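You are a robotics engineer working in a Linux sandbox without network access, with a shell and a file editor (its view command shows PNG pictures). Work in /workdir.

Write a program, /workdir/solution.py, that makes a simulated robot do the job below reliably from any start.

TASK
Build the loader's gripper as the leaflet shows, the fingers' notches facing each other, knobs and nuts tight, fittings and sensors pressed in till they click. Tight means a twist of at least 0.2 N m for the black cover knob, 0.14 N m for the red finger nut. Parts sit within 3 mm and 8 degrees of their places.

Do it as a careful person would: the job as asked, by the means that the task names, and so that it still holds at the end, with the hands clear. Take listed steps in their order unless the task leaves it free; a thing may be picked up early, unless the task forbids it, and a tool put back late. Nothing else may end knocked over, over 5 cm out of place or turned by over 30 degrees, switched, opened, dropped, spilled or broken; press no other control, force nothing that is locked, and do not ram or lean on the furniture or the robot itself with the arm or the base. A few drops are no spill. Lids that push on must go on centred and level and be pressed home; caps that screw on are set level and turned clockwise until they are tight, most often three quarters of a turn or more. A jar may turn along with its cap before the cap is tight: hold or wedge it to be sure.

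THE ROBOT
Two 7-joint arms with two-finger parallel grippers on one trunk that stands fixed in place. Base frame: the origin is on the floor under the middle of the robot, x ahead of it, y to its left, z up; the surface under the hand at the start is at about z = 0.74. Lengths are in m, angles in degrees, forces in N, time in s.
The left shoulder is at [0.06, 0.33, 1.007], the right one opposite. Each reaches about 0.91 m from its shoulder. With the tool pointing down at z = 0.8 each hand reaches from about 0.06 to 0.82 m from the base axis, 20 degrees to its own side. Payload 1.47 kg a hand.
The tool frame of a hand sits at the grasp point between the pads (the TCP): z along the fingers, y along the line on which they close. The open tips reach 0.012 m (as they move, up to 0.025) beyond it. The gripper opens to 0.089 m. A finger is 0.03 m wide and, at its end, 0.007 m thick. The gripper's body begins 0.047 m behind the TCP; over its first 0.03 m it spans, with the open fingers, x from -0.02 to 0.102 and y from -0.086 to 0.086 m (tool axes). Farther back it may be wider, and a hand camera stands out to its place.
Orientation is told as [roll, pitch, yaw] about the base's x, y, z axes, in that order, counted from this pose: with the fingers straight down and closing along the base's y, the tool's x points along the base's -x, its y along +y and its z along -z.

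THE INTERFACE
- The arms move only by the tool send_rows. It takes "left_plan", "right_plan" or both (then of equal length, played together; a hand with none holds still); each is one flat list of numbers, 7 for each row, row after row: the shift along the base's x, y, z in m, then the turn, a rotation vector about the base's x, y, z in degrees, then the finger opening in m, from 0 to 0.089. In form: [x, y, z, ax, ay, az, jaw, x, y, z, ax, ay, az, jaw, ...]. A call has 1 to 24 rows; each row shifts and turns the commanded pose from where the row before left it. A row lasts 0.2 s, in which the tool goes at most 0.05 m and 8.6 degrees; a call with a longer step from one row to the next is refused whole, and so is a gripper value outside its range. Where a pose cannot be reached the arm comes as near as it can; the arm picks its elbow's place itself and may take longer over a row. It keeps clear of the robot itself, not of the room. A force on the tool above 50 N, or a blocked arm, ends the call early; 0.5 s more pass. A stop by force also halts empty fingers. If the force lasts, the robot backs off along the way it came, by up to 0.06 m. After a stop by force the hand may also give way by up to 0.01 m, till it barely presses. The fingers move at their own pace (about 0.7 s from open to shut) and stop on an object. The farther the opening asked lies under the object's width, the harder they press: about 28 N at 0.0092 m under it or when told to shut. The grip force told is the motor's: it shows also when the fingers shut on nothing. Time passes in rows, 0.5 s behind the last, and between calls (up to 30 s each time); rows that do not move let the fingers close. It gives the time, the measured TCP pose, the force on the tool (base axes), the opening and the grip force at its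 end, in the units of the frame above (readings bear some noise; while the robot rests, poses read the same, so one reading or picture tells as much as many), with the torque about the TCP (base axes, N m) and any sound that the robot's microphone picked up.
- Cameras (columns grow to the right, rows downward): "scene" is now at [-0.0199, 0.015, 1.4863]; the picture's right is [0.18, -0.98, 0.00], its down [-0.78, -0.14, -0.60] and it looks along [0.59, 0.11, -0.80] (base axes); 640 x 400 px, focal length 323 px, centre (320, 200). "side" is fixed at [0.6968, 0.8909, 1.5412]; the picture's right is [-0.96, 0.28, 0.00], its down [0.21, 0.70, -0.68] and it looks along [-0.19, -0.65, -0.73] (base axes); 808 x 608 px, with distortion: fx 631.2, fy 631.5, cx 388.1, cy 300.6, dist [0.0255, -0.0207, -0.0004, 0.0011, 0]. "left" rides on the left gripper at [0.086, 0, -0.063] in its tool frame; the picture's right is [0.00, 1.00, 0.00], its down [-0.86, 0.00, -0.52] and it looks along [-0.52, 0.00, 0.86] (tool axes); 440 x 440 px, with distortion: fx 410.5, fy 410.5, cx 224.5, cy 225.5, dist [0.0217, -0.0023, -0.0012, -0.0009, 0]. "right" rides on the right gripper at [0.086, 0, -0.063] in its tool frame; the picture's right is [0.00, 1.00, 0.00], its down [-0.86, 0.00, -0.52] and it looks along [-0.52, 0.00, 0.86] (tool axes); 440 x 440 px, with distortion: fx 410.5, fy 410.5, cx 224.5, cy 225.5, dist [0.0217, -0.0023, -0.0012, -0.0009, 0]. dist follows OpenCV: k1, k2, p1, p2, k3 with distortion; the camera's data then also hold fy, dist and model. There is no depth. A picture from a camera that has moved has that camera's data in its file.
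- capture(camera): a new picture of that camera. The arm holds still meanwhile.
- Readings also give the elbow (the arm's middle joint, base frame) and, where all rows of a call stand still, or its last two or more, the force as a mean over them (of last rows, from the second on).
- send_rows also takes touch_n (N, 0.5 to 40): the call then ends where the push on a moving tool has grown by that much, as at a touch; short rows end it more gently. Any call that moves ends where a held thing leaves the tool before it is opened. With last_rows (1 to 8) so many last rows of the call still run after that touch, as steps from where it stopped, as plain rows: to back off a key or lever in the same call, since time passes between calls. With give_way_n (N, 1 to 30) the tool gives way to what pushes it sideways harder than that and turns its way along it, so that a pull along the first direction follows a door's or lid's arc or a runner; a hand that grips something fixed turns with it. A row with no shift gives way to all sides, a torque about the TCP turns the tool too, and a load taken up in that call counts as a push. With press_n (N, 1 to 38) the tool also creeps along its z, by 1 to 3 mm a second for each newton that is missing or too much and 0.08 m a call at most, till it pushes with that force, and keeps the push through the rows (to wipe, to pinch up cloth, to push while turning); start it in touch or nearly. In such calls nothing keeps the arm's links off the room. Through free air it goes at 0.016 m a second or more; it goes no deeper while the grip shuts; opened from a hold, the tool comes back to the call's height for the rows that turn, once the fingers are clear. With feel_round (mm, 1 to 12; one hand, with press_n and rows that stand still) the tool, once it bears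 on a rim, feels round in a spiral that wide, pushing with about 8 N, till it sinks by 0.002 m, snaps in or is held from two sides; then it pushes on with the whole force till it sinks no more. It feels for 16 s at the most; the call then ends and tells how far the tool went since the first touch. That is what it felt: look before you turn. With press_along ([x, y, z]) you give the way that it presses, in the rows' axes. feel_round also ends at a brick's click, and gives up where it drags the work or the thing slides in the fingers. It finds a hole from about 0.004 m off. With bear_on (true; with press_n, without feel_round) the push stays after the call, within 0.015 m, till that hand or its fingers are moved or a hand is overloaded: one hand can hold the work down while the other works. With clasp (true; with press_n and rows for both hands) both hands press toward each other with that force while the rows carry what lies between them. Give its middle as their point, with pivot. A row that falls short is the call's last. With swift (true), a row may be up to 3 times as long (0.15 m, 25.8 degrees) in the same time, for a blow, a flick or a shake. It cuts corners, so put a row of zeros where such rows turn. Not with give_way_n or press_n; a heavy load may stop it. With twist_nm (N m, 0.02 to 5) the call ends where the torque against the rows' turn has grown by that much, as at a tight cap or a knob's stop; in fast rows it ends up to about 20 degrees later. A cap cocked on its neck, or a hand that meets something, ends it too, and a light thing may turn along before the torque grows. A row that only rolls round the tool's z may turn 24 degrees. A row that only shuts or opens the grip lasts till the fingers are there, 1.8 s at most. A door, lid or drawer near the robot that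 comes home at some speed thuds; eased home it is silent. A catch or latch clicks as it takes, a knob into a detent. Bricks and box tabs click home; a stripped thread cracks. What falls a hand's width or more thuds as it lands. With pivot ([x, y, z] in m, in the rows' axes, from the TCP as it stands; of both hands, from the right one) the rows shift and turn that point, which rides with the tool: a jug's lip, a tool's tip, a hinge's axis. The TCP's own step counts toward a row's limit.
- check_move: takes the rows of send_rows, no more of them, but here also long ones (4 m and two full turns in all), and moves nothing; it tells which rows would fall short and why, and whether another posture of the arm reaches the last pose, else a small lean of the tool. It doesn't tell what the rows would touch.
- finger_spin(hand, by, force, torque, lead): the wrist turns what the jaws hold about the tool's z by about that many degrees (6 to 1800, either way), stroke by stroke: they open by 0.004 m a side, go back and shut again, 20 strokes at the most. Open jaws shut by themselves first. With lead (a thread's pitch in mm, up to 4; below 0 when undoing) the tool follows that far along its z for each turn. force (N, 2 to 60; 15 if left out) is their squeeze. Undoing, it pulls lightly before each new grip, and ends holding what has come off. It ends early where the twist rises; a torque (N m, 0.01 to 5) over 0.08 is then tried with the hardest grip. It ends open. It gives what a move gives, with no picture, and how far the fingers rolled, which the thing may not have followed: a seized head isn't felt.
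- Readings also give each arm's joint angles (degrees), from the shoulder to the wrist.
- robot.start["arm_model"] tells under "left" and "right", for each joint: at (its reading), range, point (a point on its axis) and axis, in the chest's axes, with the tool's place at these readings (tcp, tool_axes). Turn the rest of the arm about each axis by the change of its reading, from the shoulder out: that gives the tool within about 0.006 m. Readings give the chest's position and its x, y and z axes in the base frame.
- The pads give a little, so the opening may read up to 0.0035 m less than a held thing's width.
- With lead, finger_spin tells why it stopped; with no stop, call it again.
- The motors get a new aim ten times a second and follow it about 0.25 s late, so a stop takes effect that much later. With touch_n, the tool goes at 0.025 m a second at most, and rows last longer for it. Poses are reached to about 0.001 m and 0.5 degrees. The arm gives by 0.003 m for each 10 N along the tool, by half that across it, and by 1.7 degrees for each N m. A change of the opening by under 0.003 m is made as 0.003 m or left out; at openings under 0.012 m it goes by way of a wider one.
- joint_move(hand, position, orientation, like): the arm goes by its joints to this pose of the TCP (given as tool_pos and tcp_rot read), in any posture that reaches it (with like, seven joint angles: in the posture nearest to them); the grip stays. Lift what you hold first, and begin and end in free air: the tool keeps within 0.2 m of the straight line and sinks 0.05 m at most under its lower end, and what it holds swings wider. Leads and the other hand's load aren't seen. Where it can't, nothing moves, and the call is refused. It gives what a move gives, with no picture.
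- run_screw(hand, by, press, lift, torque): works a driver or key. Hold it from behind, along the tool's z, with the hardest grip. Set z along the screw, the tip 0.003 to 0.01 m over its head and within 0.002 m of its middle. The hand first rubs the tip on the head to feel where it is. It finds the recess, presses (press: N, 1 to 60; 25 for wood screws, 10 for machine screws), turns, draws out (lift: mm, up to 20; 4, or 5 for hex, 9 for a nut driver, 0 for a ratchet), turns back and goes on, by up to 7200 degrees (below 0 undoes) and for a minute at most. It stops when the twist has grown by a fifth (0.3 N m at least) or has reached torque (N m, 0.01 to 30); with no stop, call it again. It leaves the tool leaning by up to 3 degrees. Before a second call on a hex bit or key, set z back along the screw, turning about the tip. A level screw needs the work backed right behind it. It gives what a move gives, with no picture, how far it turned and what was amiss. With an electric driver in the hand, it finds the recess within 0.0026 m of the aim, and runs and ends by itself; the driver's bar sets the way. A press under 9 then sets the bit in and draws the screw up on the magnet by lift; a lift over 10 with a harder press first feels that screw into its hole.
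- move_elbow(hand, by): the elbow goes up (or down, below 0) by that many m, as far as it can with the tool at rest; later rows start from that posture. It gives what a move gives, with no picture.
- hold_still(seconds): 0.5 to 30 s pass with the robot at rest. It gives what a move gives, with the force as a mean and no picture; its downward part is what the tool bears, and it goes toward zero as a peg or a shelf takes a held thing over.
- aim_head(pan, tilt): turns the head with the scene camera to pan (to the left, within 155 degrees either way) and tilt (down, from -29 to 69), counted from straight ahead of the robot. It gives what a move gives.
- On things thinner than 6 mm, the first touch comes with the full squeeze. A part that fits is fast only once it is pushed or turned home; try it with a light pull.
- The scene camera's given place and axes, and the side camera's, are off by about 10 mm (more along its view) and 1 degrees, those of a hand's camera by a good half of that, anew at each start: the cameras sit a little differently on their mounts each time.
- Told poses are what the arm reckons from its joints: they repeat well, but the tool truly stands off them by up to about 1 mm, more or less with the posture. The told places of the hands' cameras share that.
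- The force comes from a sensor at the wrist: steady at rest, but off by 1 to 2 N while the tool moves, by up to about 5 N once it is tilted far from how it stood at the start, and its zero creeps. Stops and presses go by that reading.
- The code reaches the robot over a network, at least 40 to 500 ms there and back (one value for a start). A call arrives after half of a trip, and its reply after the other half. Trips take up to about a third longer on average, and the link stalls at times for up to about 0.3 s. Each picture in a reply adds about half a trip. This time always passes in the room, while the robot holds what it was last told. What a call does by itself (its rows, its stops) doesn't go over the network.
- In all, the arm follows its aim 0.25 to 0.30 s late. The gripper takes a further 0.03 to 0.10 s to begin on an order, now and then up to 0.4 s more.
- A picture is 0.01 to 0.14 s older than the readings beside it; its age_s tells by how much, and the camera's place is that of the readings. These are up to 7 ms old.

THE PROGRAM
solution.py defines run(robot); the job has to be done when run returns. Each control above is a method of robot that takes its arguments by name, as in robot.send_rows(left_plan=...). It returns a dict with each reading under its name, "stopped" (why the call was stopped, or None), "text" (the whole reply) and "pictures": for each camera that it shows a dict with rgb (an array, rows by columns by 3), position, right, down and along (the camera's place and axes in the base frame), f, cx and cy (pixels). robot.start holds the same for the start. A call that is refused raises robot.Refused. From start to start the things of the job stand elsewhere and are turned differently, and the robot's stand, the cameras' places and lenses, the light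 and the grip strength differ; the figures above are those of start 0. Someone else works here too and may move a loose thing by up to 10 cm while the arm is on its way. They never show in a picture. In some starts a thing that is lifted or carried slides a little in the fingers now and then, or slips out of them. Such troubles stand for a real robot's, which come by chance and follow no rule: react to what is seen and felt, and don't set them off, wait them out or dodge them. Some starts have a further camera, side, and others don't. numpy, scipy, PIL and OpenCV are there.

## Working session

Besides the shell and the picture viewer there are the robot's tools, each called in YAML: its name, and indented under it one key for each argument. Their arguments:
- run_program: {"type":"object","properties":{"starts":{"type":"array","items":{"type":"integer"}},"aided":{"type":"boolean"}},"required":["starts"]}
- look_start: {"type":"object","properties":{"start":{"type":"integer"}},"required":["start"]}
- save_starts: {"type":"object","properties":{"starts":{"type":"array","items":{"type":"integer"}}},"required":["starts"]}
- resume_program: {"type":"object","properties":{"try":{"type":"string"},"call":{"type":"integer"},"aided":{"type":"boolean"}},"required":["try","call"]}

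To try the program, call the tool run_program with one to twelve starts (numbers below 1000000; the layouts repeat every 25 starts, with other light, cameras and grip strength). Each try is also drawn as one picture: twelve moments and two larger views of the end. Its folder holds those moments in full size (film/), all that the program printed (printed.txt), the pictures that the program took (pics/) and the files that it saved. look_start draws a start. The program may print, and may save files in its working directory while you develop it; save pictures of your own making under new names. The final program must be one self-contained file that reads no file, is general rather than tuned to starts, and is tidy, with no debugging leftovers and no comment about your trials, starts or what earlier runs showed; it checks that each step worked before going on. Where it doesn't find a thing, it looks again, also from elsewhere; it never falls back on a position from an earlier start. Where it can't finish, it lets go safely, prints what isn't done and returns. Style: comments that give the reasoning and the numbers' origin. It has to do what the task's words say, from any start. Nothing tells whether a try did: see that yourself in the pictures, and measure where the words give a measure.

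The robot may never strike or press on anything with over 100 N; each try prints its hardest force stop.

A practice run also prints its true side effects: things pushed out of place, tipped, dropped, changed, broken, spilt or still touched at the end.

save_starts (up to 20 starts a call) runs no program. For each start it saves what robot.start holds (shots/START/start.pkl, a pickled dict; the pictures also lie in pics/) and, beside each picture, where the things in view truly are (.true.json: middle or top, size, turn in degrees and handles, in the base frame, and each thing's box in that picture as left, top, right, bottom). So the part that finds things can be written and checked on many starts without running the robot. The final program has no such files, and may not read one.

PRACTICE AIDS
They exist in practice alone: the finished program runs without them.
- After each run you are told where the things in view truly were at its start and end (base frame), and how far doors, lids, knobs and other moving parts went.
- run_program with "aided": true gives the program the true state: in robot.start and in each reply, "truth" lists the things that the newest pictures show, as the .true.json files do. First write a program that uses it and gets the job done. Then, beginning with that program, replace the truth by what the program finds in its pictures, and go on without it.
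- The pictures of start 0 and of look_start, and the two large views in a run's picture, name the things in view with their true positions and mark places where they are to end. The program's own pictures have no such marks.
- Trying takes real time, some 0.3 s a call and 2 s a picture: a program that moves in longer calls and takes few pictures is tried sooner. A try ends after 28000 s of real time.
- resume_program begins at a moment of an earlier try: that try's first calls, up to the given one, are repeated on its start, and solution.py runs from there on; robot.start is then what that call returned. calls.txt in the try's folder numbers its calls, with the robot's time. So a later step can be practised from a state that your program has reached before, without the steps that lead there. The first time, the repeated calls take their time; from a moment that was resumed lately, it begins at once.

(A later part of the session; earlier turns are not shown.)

```bash
cd /workdir && sed -n 1,360p src/80_job.py
```

```text
# --------------------------------------------------------------------------
# The job
# --------------------------------------------------------------------------

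LOOKING_DOWN = 31  # the pitch at which a hand's camera looks straight down
THREAD_LEAD = {KNOB: 1.25 * MM, NUT: 1.0 * MM}  # M8 and M6
# Openings relative to a part's width: a grip of about 12 N, the full 28 N, and room to turn round it.
LIGHT, FIRM, CLEAR = 4 * MM, 12 * MM, 9 * MM


def eye_pose(target, distance, yaw, pitch=LOOKING_DOWN):
    """The tool pose whose camera looks at the target from that distance."""
    axes = tool_axes(yaw, pitch)
    return pose(np.array(target) - axes @ apply(CAMERA, (0, 0, distance)), axes)


class Load:
    """A part in the hand: its pose in the tool frame, the opening that holds it, and where it can be put back."""

    def __init__(self, kind, local, width, refuge):
        self.kind, self.local, self.width, self.refuge = kind, local, width, refuge
        self.bias = None


class Job:
    def __init__(self, robot):
        self.robot = robot
        self.arms = [Arm(robot, hand) for hand in HANDS]
        self.scene = None
        self.steps = leaflet_steps()
        self.surveys = 0

    @property
    def clicked(self):
        """Whether a click was heard since the last part came to its place."""
        return any(arm.clicked for arm in self.arms)

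    # ---- getting about

    def travel(self, arm, target, jaw=None):
        """Goes to the target by way of the postures between, as high as the map asks for."""
        joints, short = arm.kinematics.solve([target], spare=3)
        if short[0] > MM:
            raise Trouble("a pose is out of reach")
        distance, _ = apart(arm.aim, target)
        count = int(max(2, distance / 0.012, np.abs(joints[0] - arm.joints).max() / 4)) + 1
        postures = np.linspace(arm.joints, joints[0], count)
        path, shares = arm.kinematics.forward(np.radians(postures))[0], np.linspace(0, 1, count)
        for end, wanted, weights in ((0, arm.aim, 1 - shares), (-1, target, shares)):  # the model is a little off
            shift, twist = wanted[:3, 3] - path[end, :3, 3], turn_vector(wanted[:3, :3] @ path[end, :3, :3].T)
            path[:, :3, 3] += np.outer(weights, shift)
            path[:, :3, :3] = turn(np.outer(weights, twist)) @ path[:, :3, :3]
        if self.scene:
            path, postures = self.clear_path(arm, path, postures, jaw)
        if path[0, 2, 3] > arm.aim[2, 3] + 2 * MM:
            arm.move(path[0], 0.02)
        if jaw is not None and abs(jaw - arm.jaw) > 0.1 * MM:
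            arm.set_jaw(jaw)
        arm.follow_postures(path, postures)
        if path[-1, 2, 3] > target[2, 3] + 0.1 * MM:
            arm.follow([target], shift=0.015)

    def clear_path(self, arm, path, postures, jaw):
        """Lifts a path over what is in its way. Tall things stand at the back, where the arm
        cannot reach over them, so there the path draws back toward the robot instead."""
        heights = self.scene.heights()
        widths = sorted(round(w, 3) for w in (arm.jaw, arm.jaw if jaw is None else jaw))
        points = np.concatenate(hand_points(*([round(arm.width, 3)] * 2 if arm.load else widths)))[::2]
        if arm.load:
            points = np.r_[points, apply(arm.load.local, arm.load.kind.skin[::11])]
        best = (np.inf, None, None)
        for back, aside in [(0, 0), *itertools.product((0.05, 0.11, 0.2), (0, 0.5, -0.5))]:
            detour = path.copy()
            detour[:, :2, 3] += np.outer(np.clip(path[:, 0, 3] - 0.5, 0, back), (-1, aside))
            out, home = arm.line(path[0], detour[0], 0.012), arm.line(detour[-1], path[-1], 0.012)
            detour = np.array([path[0], *out, *detour[1:], *home])
            detour[:, 2, 3] = heights.safe_levels(detour, points)
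            near = np.pad(postures, ((len(out), len(home)), (0, 0)), "edge")
            joints, short = arm.kinematics.solve(detour, 0, near)
            # The model is good to 6 mm, so a path that falls short by that much is a last choice.
            cost = detour[:, 2, 3].max() - path[[0, -1], 2, 3].max() + back + 40 * short.max()
            if cost < best[0] and short.max() < 8 * MM and np.abs(np.diff(joints, axis=0)).max() < 30:
                best = (cost, detour, joints)
            if best[0] < 0.07:
                break
        if best[1] is None:
            raise Trouble("there is no clear way")
        return best[1:]

    @staticmethod
    def parking(arm):
        return eye_pose((0.42, 0.5 * arm.side, TABLE), 0.42, 180)

    def park(self, arm):
        if apart(arm.aim, self.parking(arm))[0] > 0.02:
            self.travel(arm, self.parking(arm), WIDE_OPEN)

    def make_way(self, arm):
        for other in self.arms:
            if other is not arm:
                self.park(other)

    # ---- looking

    def unfold(self, arm):
        """From the start posture, with the elbow out, to the one with the elbow up."""
        target = self.parking(arm)
        joints = arm.kinematics.solve([target])[0][0]
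        if not arm.move_by_joints(target, joints):
            arm.follow([pose(target[:3, 3], arm.aim[:3, :3])])
            if not arm.move_by_joints(target, joints):
                self.travel(arm, target)

    def sweep(self, arm, shift=(0, 0), yaw=180):
        """Six views of this arm's half of the mat; from 0.42 m up each covers 0.45 m square."""
        self.make_way(arm)
        views = []
        for x, y in ((0.42, 0.5), (0.75, 0.5), (0.75, 0.28), (0.75, 0.06), (0.42, 0.06), (0.42, 0.28)):
            target = eye_pose((x + shift[0], (y + shift[1]) * arm.side, TABLE), 0.42, yaw)
            if apart(arm.aim, target)[0] > 0.01:
                self.travel(arm, target, WIDE_OPEN)
            views.append(arm.look())
        return views

    def sight_body(self, arm, body):
        """Views of the body from several sides, which also calibrate this hand's camera."""
        self.make_way(arm)
        middle = apply(body, BODY.middle)
        sightings = []
        for distance, way in ((0.34, 0), (0.25, 1), (0.25, -1)):
            ways = np.array(list(itertools.product((65, 45, 25), (5, 15, 25, 35, 45))))
            options = [eye_pose(middle, distance, 180 + way * turned, pitch) for turned, pitch in ways]
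            costs = arm.kinematics.strain(options) + (ways @ (-1, 1) / 25 if way else np.abs(ways[:, 1] - 30) / 10)
            if not np.isfinite(costs.min()):
                continue
            self.travel(arm, options[costs.argmin()])
            view = arm.look()
            starts = [(*shift / MM, 0, 0, 0) for shift in slides(view, BODY.shape, body, 0.028)]
            support, T = best_fit(view, BODY.shape, body, pose(middle), (10, 10, 10, 2, 2, 2), 3 * MM, starts)
            if support > 0.55:
                T = fit(view, BODY.shape, T, pose(middle), (10, 10, 10, 3, 3, 3), 2 * MM)
                sightings.append((arm.hand, view.told, inverse(view.pose) @ T))
            log("sighting", arm.hand, support)  #DEV
        if len(sightings) < 2:
            raise Trouble(f"the {arm.hand} camera does not make out the body")
        return sightings

    def survey(self):
        for arm in self.arms:
            self.unfold(arm)
        for shift in ((0, 0), (-0.06, -0.08)):
            views = {arm: self.sweep(arm, shift) for arm in self.arms}
            support, seen = max((find_body(view) for own in views.values() for view in own), key=lambda entry: entry[0])
            if support > 0.45:
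                break
        else:
            raise Trouble("the gripper's body was not found")
        body = flat_pose(*seen[:2, 3], TABLE, yaw_of(seen))
        sightings = [entry for arm in self.arms[::-1] for entry in self.sight_body(arm, body)]
        body, mounts = calibrate(sightings, body)
        self.scene = Scene(body)
        for arm in self.arms:
            arm.mount = mounts[arm.hand]
            for view in views[arm]:
                view.remount(arm.mount)
        self.take_stock([view for own in views.values() for view in own])

    def take_stock(self, views):
        self.scene.things = [thing for thing in self.scene.things if thing.fixed]
        for view in views:
            self.scene.notice(view, LOOSE_KINDS + WOODEN_KINDS, newer=False)
        for view in views:
            self.scene.carve(view)
        log("stock", *[f"\n  {t.kind.name} {t.merit:.2f} {(t.middle * 1000).round()} {yaw_of(t.pose):.0f}" for t in sorted(self.scene.things, key=lambda t: t.kind.name)])  #DEV

    def view_of(self, arms, target, least, pitches, near=None, unlike=()):
        """Looks at a target from at least that far, at the first pitch that suits, in a pose
        like `near` and from another side than the views `unlike`. Gives the arm and the view."""
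        heights = self.scene.heights()
        options, costs = [], []
        for extra, rank, yaw in itertools.product((0, 0.05, 0.1, 0.18), range(len(pitches)), range(0, 360, 15)):
            options.append(eye_pose(target, least + extra, yaw, pitches[rank]))
            costs.append(extra * 20 + rank + (0 if near is None else apart(options[-1], near)[1] / 120))
        options, points = np.array(options), np.concatenate(hand_points(WIDE_OPEN, WIDE_OPEN))[::2]
        costs = np.where(heights.gaps(heights.wide, options, points) > 0.012, costs, np.inf)
        sight_lines = -(options @ CAMERA)[:, :3, 2]
        rays = target + sight_lines[:, None] * np.arange(0.02, 0.12, 0.005)[:, None]
        costs += 0.5 * Stack(self.scene.solids()).contains(rays).sum(1)
        for view in unlike:
            costs += 10 * np.exp(-np.linalg.norm(sight_lines + view.pose[:3, 2], axis=1) / 0.4)
        costs = np.array([costs + arm.kinematics.strain(options) for arm in arms])
        if not np.isfinite(costs.min()):
            raise Trouble("there is no room to look from")
        which, option = np.unravel_index(costs.argmin(), costs.shape)
        arm = arms[which]
        self.make_way(arm)
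        self.travel(arm, options[option], WIDE_OPEN)
        return arm, arm.look()

    def look_over(self, thing, plan, least, pitches):
        """Looks down on where a thing was seen and updates the scene; gives what is found of its kind."""
        arms, near = ([plan.arm], thing.pose @ plan.grasp.taking) if plan.arm else (self.arms, None)
        _, view = self.view_of(arms, (*thing.middle[:2], self.scene.level), least, pitches, near)
        found = self.scene.notice(view)
        self.scene.carve(view)
        return [other for other in found if other.kind is thing.kind]

    def choose(self, step):
        """The known part that suits the step best: plainly seen, on the step's side, and free to take."""
        side = np.sign(step.place(self.scene)[1, 3] - self.scene.body.pose[1, 3])
        choices = []
        for thing in sorted(self.scene.loose(step.kind), key=lambda thing: -side * thing.middle[1] - 3 * min(thing.merit, 0.4)):
            plan = plan_for(self.scene, self.arms, thing, step)
            if plan.arm and not plan.shoves:
                return thing, plan
            choices.append((thing, plan))
        return min(choices, key=lambda choice: choice[1].arm is None)

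    def restock(self, kind):
        """Surveys the mat anew for a part that is missing, from other places each time."""
        self.surveys += 1
        shift = ((0.05, -0.08), (-0.05, 0.06), (0, 0))[self.surveys % 3]
        views = [view for arm in self.arms for view in self.sweep(arm, shift)]
        self.take_stock(views)
        if not self.scene.loose(kind):
            spots = [spot for view in views for spot in self.scene.strays(view, kind)
                     if 0.25 < spot[0] < self.scene.body.pose[0, 3] + 0.3 and abs(spot[1]) < 0.65]
            log("strays", np.array(spots))  #DEV
            if spots:  # it may be there, but not in its usual rest
                self.scene.lost = Thing(kind, pose(spots[self.surveys % len(spots)]))
            raise Trouble(f"no {kind.name} is to be seen lying on the mat")

    def locate(self, step):
        """A part for the step, freshly seen from near by, and the plan for it."""
        for _ in range(4):
            if not self.scene.loose(step.kind):
                self.restock(step.kind)
            thing, plan = self.choose(step)
            # From 0.4 m the view takes in the 10 cm by which someone may have moved the part.
            found = (self.look_over(thing, plan, 0.2 + step.kind.radius, (LOOKING_DOWN, 42))
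                     or self.look_over(thing, plan, 0.4, (20, 42, LOOKING_DOWN)))
            if found:
                thing = min(found, key=lambda other: np.linalg.norm(other.middle - thing.middle))
                plan = plan_for(self.scene, self.arms, thing, step)
                if not plan.arm:
                    self.scene.lost = thing
                    raise Trouble(f"no way was found to take the {step.kind.name}")
                return thing, plan
            if thing in self.scene.things:
                self.scene.things.remove(thing)
        raise Trouble(f"no {step.kind.name} was found where it had been seen")

    def hunt(self):
        """Looks for the lost part from three sides: from near by if its whereabouts are in the
        scene, else from far enough to take in where it may have bounced. True if it shows."""
        scene, lost = self.scene, self.scene.lost
        target, distance, reach = lost.middle, 0.18 + 0.8 * lost.kind.radius, 0.025
        if lost not in scene.things:
            target[2], distance, reach = scene.heights().exact[cells_of(target)], 0.33, 0.14
        arm, view = self.view_of(self.arms, target, distance, (LOOKING_DOWN, 42, 20))
        views = [view]
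        for _ in range(2):
            views.append(self.view_of([arm], target, distance, (0, 60, 10, 20), unlike=views)[1])
        for view in views:
            view.pose = inverse(scene.reckoning_error(view, target)) @ view.pose
        scene.things = [thing for thing in scene.things if thing is not lost]
        log_hunt(scene, views, lost, reach)  #DEV
        found = Hunt(scene, lost.kind, views).find(lost, reach)
        log("  HUNT", lost.kind.name, reach, "merit", found.merit, found.middle * 1000, "from", lost.middle * 1000, "tipped", found.kind.tipped_by(found.pose[2, :3]), [v.number for v in views], np.array([support_of(v, found.shape, found.pose, scene.solids())[0] for v in views]))  #DEV
        if found.merit < 0.15:
            return False
        scene.lost = found
        scene.things.append(found)
        return True

    @staticmethod
    def see_load(arm, view):
        """Measures how the part lies in the fingers; True if it has slid since the last look.

        Flat pads leave it three ways to slide: along their two sides, and by turning between
        them. One camera misjudges distance by a millimetre or two, but by the same in each
        look; so the first look, at which the part still lies where it was, notes that bias.
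        """
        load, shape = arm.load, arm.load.kind.shape
        pads, known = arm.tool @ pose((0, 0, tip_reach(load.width) - 6 * MM)), arm.tool @ load.local
        sliding, slid = (4, 0.5, 4, 0.2, 4, 0.2), False
        if load.bias is None:
            T = fit(view, shape, known, pads, (1, 1.5, 0.3, 0.2, 0.2, 0.4), 2.5 * MM)
            support = support_of(view, shape, T)[0]
            load.bias = inverse(fit(view, shape, T, pads, sliding, 2 * MM)) @ T
        else:
            T = fit(view, shape, known, pads, (0.2, 0.3, 0.2, 0.1, 0.1, 0.1), 1 * MM)
            support = support_of(view, shape, T)[0]
            starts = [(0, 0, z, 0, pitch, 0) for z in (0, 4) for pitch in (0, -8, 8)]
            starts += [(*(shift @ pads[:3, :3] / MM * (1, 0, 1)), 0, 0, 0) for shift in slides(view, shape, known, 0.01)]
            better, free = best_fit(view, shape, known, pads, sliding, 2 * MM, starts)
            change = inverse(pads) @ free @ load.bias @ inverse(known) @ pads  #DEV
            log("    free", load.kind.name, support, better, change[:3, 3] * 1000, turn_vector(change[:3, :3]), "SLID" * bool(better > support + 0.15))  #DEV
            # A slide of 1 mm takes about half of the edges off their places; chance gains far less.
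            if better > support + 0.15:
                T, support, slid = free @ load.bias, better, True
        change = inverse(pads) @ T @ inverse(known) @ pads  #DEV
        log("    load", load.kind.name, support, change[:3, 3] * 1000, turn_vector(change[:3, :3]))  #DEV
        log_fit(view, load.kind, T)  #DEV
        if support < 0.4:
            raise Trouble(f"it does not show how the {load.kind.name} lies in the fingers")
        load.local = inverse(arm.tool) @ T
        return slid

    def see_place(self, arm, view, step):
        """Gives the error of the arm's own reckoning, as the body shows it; updates the step's rack."""
        scene = self.scene
        held = [(arm.load.kind.shape, arm.tool @ arm.load.local)] if arm.load else []
        error = scene.reckoning_error(view, step.place(scene)[:3, 3], held)
        if step.parent:
            # A rack slides along its slot at a touch, and takes along what sits on its post.
            rack = step.parent.thing
            riders = [other.thing for other in self.steps if other.parent is step.parent and other.thing]
            stack = Stack([(thing.kind.shape, inverse(rack.pose) @ thing.pose) for thing in [rack] + riders])
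            others, T = scene.solids([rack] + riders, error) + held, error @ rack.pose
            starts = [(x, 0, 0, 0, 0, 0) for x in (0, -2.5, 2.5)]
            support, T = best_fit(view, stack, T, T, (1.5, 0.7, 0, 0, 0, 0.5), 2 * MM, starts, others)
            move = inverse(error) @ T @ inverse(rack.pose)
            for thing in [rack] + riders:
                thing.pose = move @ thing.pose
            T = fit(view, RACK.shape, T, T, (0.4, 0.4, 0, 0, 0, 0.2), 0.7 * MM, scene.solids([rack], error) + held)
            log("    rack", support, (inverse(error @ rack.pose) @ T)[:3, 3] * 1000, "at", (inverse(step.parent.place(scene)) @ inverse(error) @ T)[:3, 3] * 1000)  #DEV
            log_fit(view, RACK, T)  #DEV
            rack.pose = inverse(error) @ T
        return error

    # ---- handling

    def pick(self, thing, plan):
        arm, grasp, kind, width = plan.arm, plan.grasp, thing.kind, thing.kind.grip.width
        self.make_way(arm)
        tool = thing.pose @ grasp.taking
        tips = apply(tool, hand_points(width, width)[0])[:, 2].min()
        gap = max(0.03, apply(thing.pose, kind.skin)[:, 2].max() + 0.012 - tips)
        self.travel(arm, raised(tool, gap), grasp.opening)
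        view = arm.look()  #DEV
        support, T = self.scene.refit(view, thing)  #DEV
        support, T = self.scene.refit(arm.look(), thing)  #FINAL
        log("    pregrasp", kind.name, support, (T - thing.pose)[:3, 3] * 1000, yaw_of(T) - yaw_of(thing.pose))  #DEV
        log_fit(view, kind, T)  #DEV
        if support < (0.3 if thing.tumbled else 0.45) or apart(T, thing.pose)[0] > 5 * MM:
            raise Trouble(f"the {kind.name} is no longer where it was seen")
        thing.pose, tool = T, T @ grasp.taking
        arm.move(arm.corrected(raised(tool, gap - 0.018)), 0.01)
        self.reach_down(arm, tool)
        arm.set_jaw(width - FIRM)
        if not -5 * MM < arm.width - width < 2 * MM + 4 * MM * (not plan.final):
            self.scene.misses.append(tool)
            raise Trouble(f"the fingers missed the {kind.name}")
        self.scene.forget(thing)
        if kind is COVER and not thing.tumbled and thing.middle[2] > self.scene.level + 0.01:
            self.scene.things.append(Thing(TRESTLE, flat_pose(*thing.middle[:2], self.scene.level, yaw_of(T))))
        local = inverse(arm.tool) @ tool @ inverse(grasp.local)
```

```bash
cd /workdir && sed -n 360,700p src/80_job.py
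```

```text
        local = inverse(arm.tool) @ tool @ inverse(grasp.local)
        arm.load = Load(kind, local, arm.width, plan.goal if thing.tumbled else T)
        if plan.final:
            self.see_load(arm, arm.look())

    def reach_down(self, arm, tool):
        if arm.move(arm.corrected(tool), 2 * MM, touch_n=5):
            if arm.tool[2, 3] > tool[2, 3] + 2 * MM:
                self.scene.misses.append(tool)
                raise Trouble("a finger met something on its way down")
            arm.rise(0.7 * MM)

    def let_go(self, arm):
        """Gives the Thing that was the arm's load."""
        load, arm.load = arm.load, None
        arm.set_jaw(arm.width + RELEASE + 1.5 * MM)
        return Thing(load.kind, arm.tool @ load.local)

    def set_down(self, arm, goal):
        """Puts the load on the mat, by touch; without a goal, on whatever lies straight below."""
        if goal is None:
            arm.move(raised(arm.aim, self.scene.level - arm.aim[2, 3]), 4 * MM, touch_n=3)
        elif apart(arm.aim, tool := goal @ inverse(arm.load.local))[0] > 0.005:
            self.travel(arm, raised(tool, 0.018))
            arm.move(raised(tool, -8 * MM), 1.5 * MM, touch_n=3)
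        thing = self.let_go(arm)
        self.scene.things.append(thing)
        arm.rise(0.04)
        return thing

    def shove(self, thing, plan):
        arm, tool, shift = plan.arm, thing.pose @ plan.grasp.taking, (plan.goal - thing.pose)[:3, 3]
        self.make_way(arm)
        self.travel(arm, raised(tool, 0.025), 0.0)
        self.reach_down(arm, tool)
        if arm.move(shifted(arm.aim, shift), 5 * MM, touch_n=12):  # far more than any part takes to slide
            self.scene.misses.append(tool)
        thing.pose = shifted(thing.pose, (arm.tool - tool)[:3, 3] * (1, 1, 0))
        arm.move(shifted(arm.aim, -4 * MM * unit(shift)))
        arm.rise(0.04)

    def relocate(self, thing, plan):
        """Brings a thing to a stop on its way; gives its record there."""
        log("  relocate", plan.arm.hand, "shove" * plan.shoves, plan.cost, tilt_of(thing.pose @ plan.grasp.taking), tilt_of(plan.goal @ plan.grasp.local), thing.middle, apply(plan.goal, thing.kind.middle), thing.kind.tipped_by(plan.goal[2, :3]))  #DEV
        if plan.shoves:
            self.shove(thing, plan)
            return thing
        self.pick(thing, plan)
        return self.set_down(plan.arm, plan.goal)

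    def lower_in(self, arm, step, tool):
        """Lowers the part from just over its mouth; True if it gets as deep as it should."""
        arm.move(raised(tool, step.mouth + 3.5 * MM), 5 * MM)
        if self.see_load(arm, arm.look()):
            return False
        end = arm.corrected(tool)
        enough = step.mouth - 0.8 * MM if step.twist else step.drop + 2.5 * MM
        # A light touch finds the seat. Mouths have lead-ins 2 mm wide, down which a firmer push guides the part.
        for push in (4, 10):
            rows, height = [], arm.aim[2, 3] - tool[2, 3]
            while height > -2 * MM:
                # A stop takes 0.25 s to act, so the rows are short wherever a touch is likely.
                height -= 3 * MM if step.drop + 5.5 * MM < height < step.mouth - 6 * MM else 0.8 * MM
                rows.append(raised(end, height))
            arm.play(rows, touch_n=push)
            log("    left", push, (arm.tool - tool)[:3, 3] @ tool[:3, :3] * 1000 * (1, 1, 0), (arm.tool - tool)[2, 3] * 1000, arm.force)  #DEV
            if arm.tool[2, 3] - tool[2, 3] < enough:
                return True
        return False

    def insert(self, arm, step):
        """Brings the part that the arm holds into its place; gives the tool's pose with the part fully home."""
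        hover = step.top + (0.022 if step.parent else 0.014)
        self.travel(arm, raised(step.seat(self.scene) @ inverse(arm.load.local), hover))
        for each in self.arms:
            each.clicked = False
        # Later tries go a lead-in's width to each side.
        for aside in ((0, 0), (0, 0), (-2, 0), (2, 0), (0, 2), (0, -2)):
            view = arm.look()
            self.see_load(arm, view)
            error = self.see_place(arm, view, step)
            tool = error @ step.seat(self.scene) @ inverse(arm.load.local)
            tool = shifted(tool, turn((0, 0, yaw_of(tool))) @ (*aside, 0) * MM)
            arm.move(raised(tool, step.top + 8 * MM), 8 * MM)
            if self.lower_in(arm, step, tool):
                return tool
            arm.rise(tool[2, 3] + hover - arm.aim[2, 3])
        raise Trouble(f"the {step.name} does not go in")

    def screw(self, arm, step, seated):
        """Runs a knob or nut down its stud, stroke by stroke, and tightens it. The fingers end open round it."""
        load, arm.load = arm.load, None
        grip, lead = step.kind.grip, THREAD_LEAD[step.kind]
        # Across the pads the part is centred, whatever the camera says.
        axis = apply(arm.tool, load.local[:3, 3] * (abs(load.local[0, 3]) > 1.5 * MM, 0, 1))
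        axis[2] = (seated @ load.local)[2, 3] + grip.middle[2] - grip.depth + tip_reach(grip.width)
        height = arm.tool[2, 3] - seated[2, 3]

        def clockwise(start, angles):
            return [flat_pose(*axis, -angle) @ pose(-axis) @ start for angle in angles]

        def room():
            return 168 - arm.kinematics.sense * arm.joints[6]

        def regrip():
            """Back by whole lobes of the knob, and toward where the stud pulled the hand."""
            axis[:2] += np.clip(0.1 * arm.force[:2], -1, 1) * MM
            arm.set_jaw(load.width + CLEAR)
            arm.aim = raised(arm.aim, (arm.tool - arm.aim)[2, 3])  # rolling rows follow the thread by themselves
            upright = pose(axis + max(height, 0) * UP, tool_axes(yaw_of(arm.tool) + 180))
            arm.move(upright)
            arm.play(clockwise(upright, -22.5 * np.arange(1, 2 * int((335 - room()) / 45) + 1)))
            arm.set_jaw(load.width - LIGHT)
            if arm.width < load.width - 3 * MM:
                raise Trouble(f"the {step.name} is no longer between the fingers")

        for stroke in range(16):  # about 7 strokes of 315 degrees bring it down
            before = arm.joints[6]
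            pace = 15 if stroke else 8  # the first grip may be askew, and only a pure roll may go fast
            if room() < 30 or not arm.play(clockwise(arm.aim, np.arange(pace, room(), pace)), twist_nm=0.08):
                height -= lead * abs(arm.joints[6] - before) / 360
                regrip()
                continue
            height -= lead * abs(arm.joints[6] - before) / 360
            if room() < 70:
                regrip()
            # The sensor's zero is off by a few hundredths, so the aim is half as much again as is asked for.
            arm.set_jaw(load.width - FIRM)
            twists = []
            while len(twists) < 12 and max(twists, default=0) < 1.5 * step.twist:
                arm.play(clockwise(arm.aim, (2, 4)))
                twists.append(arm.moment[2])
            arm.set_jaw(load.width + CLEAR)
            log("    twists", np.array(twists), arm.moment[2], "height", height * 1000, stroke)  #DEV
            if max(twists) - arm.moment[2] > 1.15 * step.twist:
                return
            regrip()
        raise Trouble(f"the {step.name} does not get tight")

    def centre_slide(self, arm, step):
        """With the fingers round its nut, pushes a rack back to the middle of its slot."""
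        place = step.parent.place(self.scene)
        for _ in range(3):
            self.see_place(arm, arm.look(), step)
            off = (step.parent.thing.pose - place)[:3, 3] @ place[:3, 0]
            if abs(off) < 0.9 * MM:
                return
            log("    centring", off * 1000)  #DEV
            arm.set_jaw(step.kind.grip.width - LIGHT)
            arm.move(shifted(arm.aim, -off * place[:3, 0]), 1 * MM)
            arm.set_jaw(step.kind.grip.width + CLEAR)

    def press(self, step):
        """Presses on the part's top with the shut fingers till it clicks: plugs need up to 30 N. Gives the arm."""
        top = apply(step.place(self.scene), (0, 0, step.kind.shape.bounds()[1, 2]))
        options = [pose(top - axes[:, 2] * tip_reach(0), axes) for axes in
                   [tool_axes(yaw_of(self.scene.body.pose) + yaw) for yaw in range(0, 360, 15)]]
        crowding = self.scene.heights(without=step.thing).crowding(options, 0.0, 0.0)
        costs = np.array([crowding + arm.kinematics.strain(options, HEADROOM) + 5 * np.linalg.norm(arm.tool[:3, 3] - top)
                          for arm in self.arms])
        which, option = np.unravel_index(costs.argmin(), costs.shape)
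        arm, tool = self.arms[which], options[option]
        self.make_way(arm)
        self.travel(arm, raised(tool, 0.014), 0.0)
        arm.move(arm.corrected(tool), 1 * MM, touch_n=3)
        for _ in range(10):
            if self.clicked or arm.force[2] > 34 or arm.tool[2, 3] < tool[2, 3] - 4 * MM:
                break
            arm.move(raised(arm.aim, -3 * MM), 1 * MM)  # about 7 N more
        log("    pressed", self.clicked, (arm.tool[2, 3] - tool[2, 3]) * 1000, arm.force)  #DEV
        arm.move(raised(tool, 0.03), 0.01)
        if not self.clicked:
            raise Trouble(f"the {step.name} did not click")
        return arm

    def examine(self, arm, view, step):
        """How the view shows the step's part: the support and its pose."""
        error = self.see_place(arm, view, step)
        seat, shape = error @ step.seat(self.scene), step.kind.shape
        others = self.scene.solids([step.thing], error)
        # It sits on its guide, so a miss is mostly one of height or lean. Only a rack is free to slide.
        slack = (2, 2, 0.5, 1, 1, 2) if step.kind is RACK else (0.6, 0.6, 2, 2, 2, 5)
        starts = [(0, 0, z, 0, 0, 0) for z in np.arange(0, step.mouth / MM + 2, 4)]
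        starts += [(0, 0, 0, 0, 0, yaw) for yaw in (-20, 20) if step.kind in (KNOB, FITTING)]
        support, T = best_fit(view, shape, seat, pose(apply(seat, step.kind.middle)), slack, 2.5 * MM, starts, others)
        off = inverse(seat) @ T  #DEV
        log("    sits", step.name, support, off[:3, 3] * 1000, turn_vector(off[:3, :3]))  #DEV
        log_fit(view, step.kind, T)  #DEV
        return support, inverse(error) @ T

    def confirm(self, arm, step, higher=0.0):
        """Checks that the part sits in its place, or up to so much higher; gives its pose.

        The first look is from where `arm` stands; a doubt is settled from other sides.
        """
        thing, views = step.thing, []
        for _ in range(3):
            if arm and not views:
                views.append(arm.look())
            else:
                arm, view = self.view_of([arm] if arm else self.arms, thing.middle, 0.18, (5, 15, 25), unlike=views)
                views.append(view)
            support, T = self.examine(arm, views[-1], step)
            if support > 0.55 and step.accepts(self.scene, T, higher):
                if thing.kind is RACK:
                    thing.pose = flat_pose(*T[:2, 3], thing.pose[2, 3], yaw_of(T))
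                return T
        thing.pose, thing.fixed, step.thing, self.scene.lost = T, False, None, thing
        raise Trouble(f"the {step.name} does not sit in its place")

    # ---- the steps

    def fetch(self, step):
        """Takes a part for the step, by way of other spots if need be; gives the arm that holds it."""
        for _ in range(5):
            thing, plan = self.locate(step)
            if plan.final:
                log("  plan", plan.arm.hand, plan.cost, tilt_of(thing.pose @ plan.grasp.taking), plan.goal[:3, 3], plan.grasp.opening)  #DEV
                self.pick(thing, plan)
                step.alike = inverse(step.place(self.scene)) @ plan.goal
                return plan.arm
            thing = self.relocate(thing, plan)
            thing.pose = step.kind.settled(thing.pose, self.scene.level)
        raise Trouble(f"the {step.kind.name} could not be brought within reach")

    def rescue(self, step):
        """Finds the lost part and, unless it has fallen into its place, lays it in its usual rest on the mat."""
        scene, kind = self.scene, step.kind
        for _ in range(8):
            near_by = scene.lost in scene.things
            if not self.hunt():
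                if not near_by:
                    scene.lost = None  # a survey of the whole mat will follow
                    return
            elif near_by:
                thing = scene.lost
                if step.accepts(scene, thing.pose, step.mouth if step.twist else step.drop * step.clicks):
                    scene.forget(thing)
                    return self.put_in_place(step)
                settled = kind.settled(thing.pose, scene.level)
                if kind.tipped_by(thing.pose[2, :3]) < 7 and thing.middle[2] < apply(settled, kind.middle)[2] + 2.5 * MM:
                    scene.forget(thing)
                    return scene.things.append(Thing(kind, settled))
                plan = plan_righting(scene, self.arms, thing)
                if not plan.arm:
                    raise Trouble(f"no way was found to free the {kind.name}")
                scene.lost = self.relocate(thing, plan)
        raise Trouble(f"the {kind.name} could not be laid the right way up")

    def put_in_place(self, step):
        step.thing = Thing(step.kind, step.seat(self.scene), fixed=True)
        self.scene.things.append(step.thing)

    def take_on_stud(self, step):
        """Grips a knob or nut anew whose screwing was broken off; gives the arm and its pose when home."""
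        T, kind = self.confirm(None, step, step.mouth), step.kind
        thing, heights = step.thing, self.scene.heights(without=step.thing)
        thing.pose = T = flat_pose(*T[:3, 3], yaw_of(T))
        plan = best_move(self.arms, kind, T, grasps_of(self.scene, kind, T, heights), [T], heights, step.lean)
        if not plan.arm:
            raise Trouble(f"there is no room to grip the {step.name}")
        self.pick(thing, plan)
        return plan.arm, raised(plan.arm.tool, step.seat(self.scene)[2, 3] - T[2, 3])

    def mount(self, step):
        """Does a step, or what is left of it."""
        arm = None
        if self.scene.lost:
            self.rescue(step)
        if not step.thing or step.twist:
            if step.thing:
                arm, seated = self.take_on_stud(step)
            else:
                arm = self.fetch(step)
                seated = self.insert(arm, step)
            self.put_in_place(step)
            if step.twist:
                self.screw(arm, step, seated)
                if step.parent:
                    self.centre_slide(arm, step)
            else:
                self.let_go(arm)
            arm.rise(0.045)
        if step.clicks:
            self.confirm(arm, step, step.drop + 2 * MM)
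            arm = self.press(step)
        self.confirm(arm, step)
        step.done = True

    def recover(self):
        """Brings both hands, empty, into free air."""
        for arm in self.arms:
            load = arm.load
            if load and arm.gripping:
                refuge, load.refuge = load.refuge, None  # should the way there fail, it is set down where it is
                self.scene.lost = self.set_down(arm, refuge)
            elif load:
                log("SLIP", load.kind.name, arm.tool[:3, 3], load.refuge[:3, 3] if load.refuge is not None else None)  #DEV
                self.scene.lost, arm.load = Thing(load.kind, arm.tool @ load.local), None
            elif arm.gripping:
                arm.set_jaw(arm.width + CLEAR)
            if self.scene and arm.tool[2, 3] < self.scene.level + 0.15:
                arm.rise(0.04)
            arm.move_by_joints(arm.tool, arm.joints)  # this sets the commanded pose anew

    def persist(self, action, *arguments):
        """Tries an action up to eight times; True once it has worked."""
        for attempt in range(8):
            try:
                if attempt:
                    self.recover()
                action(*arguments)
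                return True
            except (Trouble, self.robot.Refused) as trouble:
                print(f"Trouble: {trouble}")
                log("TROUBLE", trouble)  #DEV
        return False

    def withdraw(self):
        self.recover()
        for arm in self.arms:
            self.park(arm)

    def build(self):
        """Works through the leaflet until a step fails, then lets go and draws the hands back."""
        if dev_restore(self) or self.persist(self.survey):  #DEV
        if self.persist(self.survey):  #FINAL
            for step in self.steps:
                if step.thing: step.done = True; continue  #DEV
                if dev_save(self, step): break  #DEV
                if not self.persist(self.mount, step):
                    break
        self.persist(self.withdraw)
        left = [step.name for step in self.steps if not step.done]
        print(f"Not done: {', '.join(left)}." if left else "The gripper is built.")


def run(robot):
    Job(robot).build()
```

```bash
cd /workdir && cat src/60_arm.py; cat tools/dev.py tools/build.py tools/p.py tools/brief.sh tools/rows.sh
```

```text
# --------------------------------------------------------------------------
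# The arms
# --------------------------------------------------------------------------

class Kinematics:
    """The arm model of robot.start, to tell beforehand which poses an arm reaches."""

    def __init__(self, start, hand):
        model = start["arm_model"][hand]
        chest = pose(start["chest position"], np.array(start["chest axes"]).T)
        self.at = np.radians(model["at"])
        self.limits = np.radians(model["range"]).T
        self.points = apply(chest, model["point"])
        self.axes = unit(np.array(model["axis"]) @ chest[:3, :3].T)
        self.tool = chest @ pose(model["tcp"], np.array(model["tool_axes"]).T)
        self.shoulder = self.points[0]
        self.sense = np.sign(self.axes[0, 2])  # the left arm counts its rolling joints the other way

    def forward(self, joints):
        """Tool poses, joint axes and points on them, for rows of joint angles (radians)."""
        T = np.tile(np.eye(4), (len(joints), 1, 1))
        axes, points = [], []
        for axis, point, angle in zip(self.axes, self.points, (joints - self.at).T):
            axes.append(T[:, :3, :3] @ axis)
            points.append(T[:, :3, :3] @ point + T[:, :3, 3])
            link = np.tile(np.eye(4), (len(joints), 1, 1))
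            link[:, :3, :3] = Rotation.from_rotvec(np.outer(angle, axis)).as_matrix()
            link[:, :3, 3] = point - link[:, :3, :3] @ point
            T = T @ link
        return T @ self.tool, np.stack(axes, 1), np.stack(points, 1)

    def elbow_up(self, targets):
        """Rough postures (radians) for tool poses, with the arm in an upright plane."""
        reach = targets[:, :3, 3] - self.shoulder
        bearing = np.arctan2(reach[:, 1], reach[:, 0])
        heading = np.arctan2(-targets[:, 0, 1], targets[:, 1, 1])  # where the hand camera's side faces
        joints = np.tile([0.0, 0.4, 0.0, 1.8, 0.0, 0.6, 0.0], (len(targets), 1))
        joints[:, 0] = self.sense * bearing
        joints[:, 6] = -self.sense * wrap(heading + np.pi - bearing, 2 * np.pi)
        return joints

    def solve(self, targets, spare=7, near=None):
        """Postures (degrees) for tool poses, elbow up or `near` the given ones, and how far each falls short.

        Each joint keeps `spare` degrees more from its ends, so that corrections remain possible.
        """
        targets = np.array(targets)
        low, high = self.limits + np.radians(3 + spare) * np.array([[1], [-1]])
        low[3] = np.radians(28 + spare)  # at 23 the elbow is straight
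        joints = np.clip(self.elbow_up(targets) if near is None else np.radians(near), low, high)
        for step in range(45):
            tools, axes, points = self.forward(joints)
            twist = Rotation.from_matrix(targets[:, :3, :3] @ tools[:, :3, :3].transpose(0, 2, 1)).as_rotvec()
            miss = np.c_[targets[:, :3, 3] - tools[:, :3, 3], 0.25 * twist]
            J = np.concatenate([np.cross(axes, tools[:, None, :3, 3] - points), 0.25 * axes], 2)
            pull = -0.2 * (step < 32 and near is None) * joints * (0, 0, 1, 0, 0.5, 0, 0)
            free = np.ones_like(joints, bool)
            for _ in range(2):  # the second pass leaves out joints that run into their ends
                A = J * free[..., None]
                wish = pull * free
                lack = miss - (A * wish[..., None]).sum(1)
                gram = A.transpose(0, 2, 1) @ A + 2e-4 * np.eye(6)
                change = wish + (A @ np.linalg.solve(gram, lack[..., None]))[..., 0]
                free &= ~((joints <= low) & (change < 0) | (joints >= high) & (change > 0))
            change *= np.minimum(1, 0.35 / (np.abs(change).max(1, keepdims=True) + 1e-9))
            joints = np.clip(joints + change, low, high)
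        return np.degrees(joints), np.linalg.norm(miss, axis=1)

    def strain(self, targets, headroom=0.0, spare=7):
        """A cost for each tool pose: 0 in mid-range, growing toward the joints' ends, and
        infinite if the pose, or that `headroom` higher, is out of reach."""
        if not len(targets):
            return np.zeros(0)
        joints, short = self.solve(targets, spare)
        reached = short < MM
        if headroom and reached.any():
            reached[reached] = self.solve(raised(targets, headroom)[reached], spare)[1] < MM
        _, _, upper_roll, elbow, fore_roll, wrist, roll = joints.T
        excess = [(np.abs(roll) - 130) / 35, (50 - elbow) / 15, (np.abs(fore_roll) - 80) / 50,
                  (np.abs(upper_roll) - 30) / 30, (np.abs(wrist) - 100) / 30]
        return np.where(reached, np.maximum(excess, 0).sum(0) + np.abs(roll) / 600, np.inf)


ROW_SHIFT, ROW_TURN, ROW_ROLL, CALL_ROWS = 0.048, 8.4, 23.5, 24  # just under the limits of send_rows
WIDE_OPEN = 0.089


class Arm:
    def __init__(self, robot, hand):
        self.robot, self.hand = robot, hand
        self.side = 1 if hand == "left" else -1
        self.kinematics = Kinematics(robot.start, hand)
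        self.mount = np.eye(4)
        self.offset = np.zeros(3)  # of the tool's readings against the camera's told place, about 0.5 mm
        self.clicked = False
        self.read(robot.start)
        self.aim = self.tool  # the commanded pose, from which the next row counts
        self.jaw = min(self.width, WIDE_OPEN)
        self.load = None  # the Load that the hand holds

    def read(self, reply):
        roll, pitch, yaw = reply[f"{self.hand}_tcp_rot"]
        self.tool = pose(reply[f"{self.hand}_tool_pos"] + self.offset, tool_axes(yaw, pitch, roll))
        self.joints = np.array(reply[f"{self.hand}_joint angles"])
        self.force = np.array(reply[f"{self.hand}_contact_force"])
        self.moment = np.array(reply[f"{self.hand}_moment"])
        self.width = reply[f"{self.hand}_gripper_width"]
        self.reply = reply
        self.clicked |= any(line.startswith("heard") and ("snap" in line or "click" in line)
                            for line in reply["text"].splitlines())

    @property
    def gripping(self):
        """Whether something keeps the fingers wider than they are told."""
        return self.width > self.jaw + 2.5 * MM

    def arrive(self, reply, aim):
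        """Takes in the reply to a move toward `aim`; True if a stop ended it early."""
        self.read(reply)
        self.aim = aim  #DEV
        log_reply(self, *self.note)  #DEV
        self.aim = self.tool if reply["stopped"] else aim
        if self.load and not self.gripping:
            raise Trouble(f"the {self.load.kind.name} slipped out of the fingers")
        return bool(reply["stopped"])

    def play(self, poses, jaw=None, **options):
        """Sends one row for each pose; True if a stop ended them early."""
        self.jaw = self.jaw if jaw is None else float(np.clip(jaw, 0, WIDE_OPEN))
        for first in range(0, len(poses), CALL_ROWS):
            plan, last = [], self.aim
            for T in poses[first:first + CALL_ROWS]:
                plan += [*(T[:3, 3] - last[:3, 3]), *turn_vector(T[:3, :3] @ last[:3, :3].T), self.jaw]
                last = T
            self.note = (len(plan) // 7, options)  #DEV
            if self.arrive(self.robot.send_rows(**{f"{self.hand}_plan": [float(v) for v in plan]}, **options), last):
                return True
        return False

    def line(self, start, end, shift=ROW_SHIFT, angle=ROW_TURN):
        """Poses in even steps along the straight way from start to end."""
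        distance, rotation = apart(start, end)
        n = int(max(1, np.ceil(distance / shift), np.ceil(rotation / angle)))
        vector = turn_vector(end[:3, :3] @ start[:3, :3].T)
        return [pose(start[:3, 3] + (end[:3, 3] - start[:3, 3]) * k / n, turn(vector * k / n) @ start[:3, :3])
                for k in range(1, n + 1)]

    def move(self, target, shift=ROW_SHIFT, **options):
        return self.play(self.line(self.aim, target, shift), **options)

    def rise(self, height, **options):
        return self.move(shifted(self.aim, height * UP), 0.015, **options)

    def set_jaw(self, opening):
        self.play([self.aim], opening)

    def corrected(self, target):
        """Friction leaves the tool up to 1 mm off its aim; this is the aim that makes up for it."""
        return shifted(target, (self.aim - self.tool)[:3, 3] * (1, 1, 0))

    def expect(self, target):
        if self.reply["stopped"]:
            raise Trouble(f"the {self.hand} arm was stopped: {self.reply['stopped']}")
        if apart(self.tool, target)[0] > 6 * MM:
            raise Trouble(f"the {self.hand} arm fell short")

    def follow(self, path, jaw=None, shift=ROW_SHIFT):
        """Follows a path through free air in as few rows as their limits allow."""
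        fine, last = [], self.aim
        for T in path:
            fine += self.line(last, T, shift / 4, ROW_TURN / 4)
            last = T
        rows = [self.aim]
        for T, following in zip(fine, fine[1:]):
            distance, angle = apart(rows[-1], following)
            if distance > shift or angle > ROW_TURN:
                rows.append(T)
        self.play(rows[1:] + [last], jaw)
        self.expect(last)

    def move_by_joints(self, target, like):
        """False if the robot refuses the move."""
        angles = Rotation.from_matrix(target[:3, :3] @ DOWN_TOOL).as_euler("xyz", degrees=True)
        try:
            reply = self.robot.joint_move(hand=self.hand, position=(target[:3, 3] - self.offset).tolist(),
                                          orientation=angles.tolist(), like=like.tolist())
        except self.robot.Refused:  #FINAL
        except self.robot.Refused as e:  #DEV
            log("joint_move refused", self.hand, target[:3, 3], angles, like, e)  #DEV
            return False
        self.note = ("joints", like.round())  #DEV
        self.arrive(reply, target)
        self.expect(target)
        return True

    def follow_postures(self, path, postures):
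        """Follows a path by the joints, in legs that stay within 5 mm of it. In rows the arm picks
        its own posture, and may flip its wrist or its elbow on the way."""
        def probes(joints):
            return apply_each(self.kinematics.forward(np.radians(joints))[0], np.array([(0, 0, 0), CAMERA[:3, 3]]))

        wanted, start = probes(postures), 0
        while start < len(path) - 1:
            for end in range(len(path) - 1, start, -1):
                straight = probes(np.linspace(postures[start], postures[end], 4 * (end - start) + 1))
                misses = np.linalg.norm(wanted[start:end + 1, None] - straight, axis=3).max(2).min(1)
                if misses.max() < 5 * MM:
                    break
            if not self.move_by_joints(path[end], postures[end]):
                self.follow(path[start + 1:end + 1], shift=0.03)
            start = end

    def look(self):
        view = View(self.robot.capture(camera=self.hand)["pictures"][self.hand], self.mount, self.width)
        self.offset += 0.15 * (view.tool - self.tool)[:3, 3]
        self.tool = view.tool  # this scatters less than the readings do
        log_view(self, view)  #DEV
        return view
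import glob, json, sys, os, pickle, time
for _f in sorted(glob.glob('/workdir/src/*.py')): exec(compile(''.join('\n' if l.rstrip().endswith('#FINAL') else l for l in open(_f)),_f,'exec'),globals())
sys.path.insert(0,'/workdir/tools')
from mont import mont
np.set_printoptions(precision=3,suppress=True,linewidth=200)
def loadpic(p):
    d=json.load(open(p[:-4]+'.json')); d['rgb']=cv2.imread(p)[:,:,::-1].copy(); return d
def draw(view,items,k=2,crop=None):
    im=cv2.resize(view.rgb[:,:,::-1],None,fx=k,fy=k,interpolation=cv2.INTER_CUBIC); al=[]
    for shape,T,*o in items:
        px=visible_edges(view,shape,T,*o)[2]; al.append(px)
        for u in px: cv2.circle(im,tuple(np.round(((u+.5)*k-.5)*8).astype(int)),6,(255,0,255),-1,cv2.LINE_AA,3)
    if crop:
        c=((np.concatenate(al).min(0)+np.concatenate(al).max(0))/2*k).astype(int)
        im=cv2.getRectSubPix(im,(crop,crop),(float(c[0]),float(c[1])))
    return im
def measure(views,make,dims,T,free=(0,1,5),fixed=(),mount=None,reaches=(8,6,4,3,2,1.5,1.5,1.5),intr=False,others=(),quiet=False):
    """joint fit of dims, pose and (optionally) the mount"""
    names=[k for k in dims if k not in fixed]; dims=dict(dims); counts=[]; oc=Shape.count
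    def build(d,rec):
        it=iter(counts)
        if rec: counts.clear()
        def cnt(self,l):
            if rec: counts.append(oc(self,l)); return counts[-1]
            return next(it)
        Shape.count=cnt; s=make(type('D',(),d)); Shape.count=oc; return s
    for reach in reaches:
        s0=build(dims,1); ds=[build({**dims,k:dims[k]+.01},0) for k in names]; Js=[];rs=[];ws=[]
        for v in views:
            if mount is not None: v.pose=v.told@mount
            seen,P,px,n=visible_edges(v,s0,T,others); off,w=find_edges(v,px,n,reach); eye=apply(inverse(T),v.eye); cols=[]
            for s in ds: cols.append(v.project(apply(T,s.edges(eye)[0][seen])))
            for i in free: cols.append(v.project(apply(nudged(T,np.eye(6)[i]*.01),P)))
            if mount is not None:
                for i in range(6): cols.append(v.project(apply(T,P),nudged(v.pose,np.eye(6)[i]*.01)))
                if intr: cols.append(px+(px-v.centre)*1e-4)
            Js.append(np.array([((c-px)*n).sum(1)*100 for c in cols]).T); rs.append(off); ws.append(w)
        J=np.concatenate(Js);r=np.concatenate(rs);w0=np.concatenate(ws); x=np.zeros(J.shape[1])
        for it in range(8):
            w=w0/(1+((r-J@x)/(reach*.3))**2); x=np.linalg.solve(J.T@(J*w[:,None])+.3*np.eye(len(x)),J.T@(w*r))
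        for k,d in zip(names,x): dims[k]+=d
        six=np.zeros(6); six[list(free)]=x[len(names):len(names)+len(free)]; T=nudged(T,six)
        if mount is not None:
            mount=nudged(mount,x[len(names)+len(free):][:6])
            if intr:
                for v in views: v.focal=v.focal*(1+x[-1]*.01)
    if not quiet:
        print({k:round(float(v),2) for k,v in dims.items()}); print('pose',T[:3,3]*1000,round(yaw_of(T),2),'rms',np.sqrt((w*(r-J@x)**2).sum()/w.sum()).round(2))
        if mount is not None: print('mount',mount[:3,3]*1000,turn_vector(mount[:3,:3]),views[0].focal)
    return dims,T,mount,build(dims,1)
def fingers_open(v):
    m=np.zeros((440,440),np.uint8); cv2.fillPoly(m,[np.array([[0,295],[45,295],[75,380],[60,440],[0,440]]),np.array([[440,295],[400,295],[368,380],[385,440],[440,440]])],1); v.blocked=m>0; return v
def run_views(d):
    out=[]; f=open(d+'/views.pkl','rb'); recs=[]
    while True:
        try: recs.append(pickle.load(f))
        except EOFError: break
    files=sorted([p for p in glob.glob(d+'/pics/*.png') if ('_left' in p or '_right' in p) and '/000_' not in p],key=lambda p:int(os.path.basename(p).split('_')[0]))
    for r,p in zip(recs,files[len(files)-len(recs):] if len(files)>len(recs) else files):
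        v=View(loadpic(p),r['mount'],r['width']); v.rec=r; v.file=p; v.number=r['n']; out.append(v)
    return out
PAL=dict(mat=(0,90,0),grey=(128,128,128),light=(255,255,255),dark=(60,0,60),wood=(60,110,150),red=(0,0,255),orange=(0,128,255),brass=(0,255,255),blue=(255,80,0))
def labels(m):
    im=np.zeros(m['mat'].shape+(3,),np.uint8)
    for k,c in PAL.items(): im[m[k]]=c
    return im
def load_state(f):
    st=pickle.loads(__import__('zlib').decompress(open(f,'rb').read())); kinds={k.name:k for k in globals().values() if isinstance(k,Kind)}
    sc=Scene(st['things'][0][1]); sc.relief=st['relief']/1000
    for name,T,merit,fixed,i in st['things'][1:]:
        t=Thing(kinds[name],T,merit); t.fixed=fixed; t.step=i; sc.things.append(t)
    return sc,st
NAMES={'brass pinion':'pinion','slotted cover':'cover','rack slide':'rack','blue riser block':'riser','notched finger':'notched finger','black cover knob':'knob','red finger nut':'nut','brass air fitting':'fitting','orange jaw sensor':'sensor'}
KINDS={k.name:k for k in list(globals().values()) if isinstance(k,Kind)}
def run_fits(d):
    f=open(d+'/fits.pkl','rb'); out={}
    while True:
        try: n,k,T=pickle.load(f); out.setdefault(n,[]).append((KINDS[k],T))
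        except EOFError: return out
def show(d,nums,cols=3,k=1.0,out='v/a.png',plain=False):
    vs={v.number:v for v in run_views(d) if v.number in nums}; F=run_fits(d); ims=[]
    for n in nums:
        fs=[] if plain else F.get(n,[])
        im=draw(vs[n],[(a.shape,T,[(b.shape,U) for b,U in fs if b is not a]) for a,T in fs],k) if fs else cv2.resize(vs[n].rgb[:,:,::-1],None,fx=k,fy=k,interpolation=cv2.INTER_CUBIC)
        cv2.putText(im,str(n),(4,16),0,.6,(0,255,255),1); ims.append(im)
    while len(ims)%cols: ims.append(ims[0]*0)
    cv2.imwrite(out,np.vstack([np.hstack(ims[i:i+cols]) for i in range(0,len(ims),cols)]))
import glob,sys
# usage: build.py [--final] [--state file] [--stop n] [extra.py]
a=sys.argv[1:]; final='--final' in a
txt=''.join(open(f).read() for f in sorted(glob.glob('/workdir/src/*.py'))+[x for x in a if x.endswith('.py')])
if final: txt=''.join(l.replace('  #FINAL','') for l in txt.splitlines(True) if not l.rstrip().endswith('#DEV'))
else: txt=''.join(l for l in txt.splitlines(True) if not l.rstrip().endswith('#FINAL'))
if '--state' in a: txt+=f"DEV['state']={open(a[a.index('--state')+1],'rb').read()!r}\n"
if '--stop' in a: txt+=f"DEV['stop']={int(a[a.index('--stop')+1])}\n"
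open('/workdir/solution.py','w').write(txt); compile(txt,'solution.py','exec'); print(len(txt.splitlines()),'lines')
import re
def sub(f, old, new, count=1):
    s=open('/workdir/src/'+f).read()
    assert s.count(old)>=1, (f, old[:80])
    assert count==0 or s.count(old)==count, (f, s.count(old), old[:80])
    open('/workdir/src/'+f,'w').write(s.replace(old,new))
def between(f, start, end, new):
    s=open('/workdir/src/'+f).read()
    assert s.count(start)==1, (f, s.count(start), start)
    i=s.index(start); j=s.index(end,i+len(start)) if end else len(s)
    open('/workdir/src/'+f,'w').write(s[:i]+new+s[j:])
#!/bin/bash
# brief.sh rundir [from-step-pattern]
awk -v p="${2:-STEP}" '$0~"^STEP" && $0~p {on=1} on' $1/log.txt | grep -v -e '^      seen' -e ' pic ' -e '^    #' | sed -E 's/([0-9]\.[0-9]{2})[0-9]+/\1/g; s/ +/ /g'
#!/bin/bash
# rows.sh rundir from to
awk -v a=$2 -v b=$3 '/^    #/{n=substr($1,2)+0; if(n>=a&&n<=b&&$2!="pic")print}' $1/log.txt | sed -E "s/ +/ /g; s/stopped in row ([0-9]+) \((left|right) hand\):/STOP \1/; s/the force on the tool changed by as much.*/touch/; s/ \[[-0-9 ]+ ([-0-9]+)\]( |$)/ j7=\1 /; s/\[ /[/g" | cut -c1-${4:-190}
```

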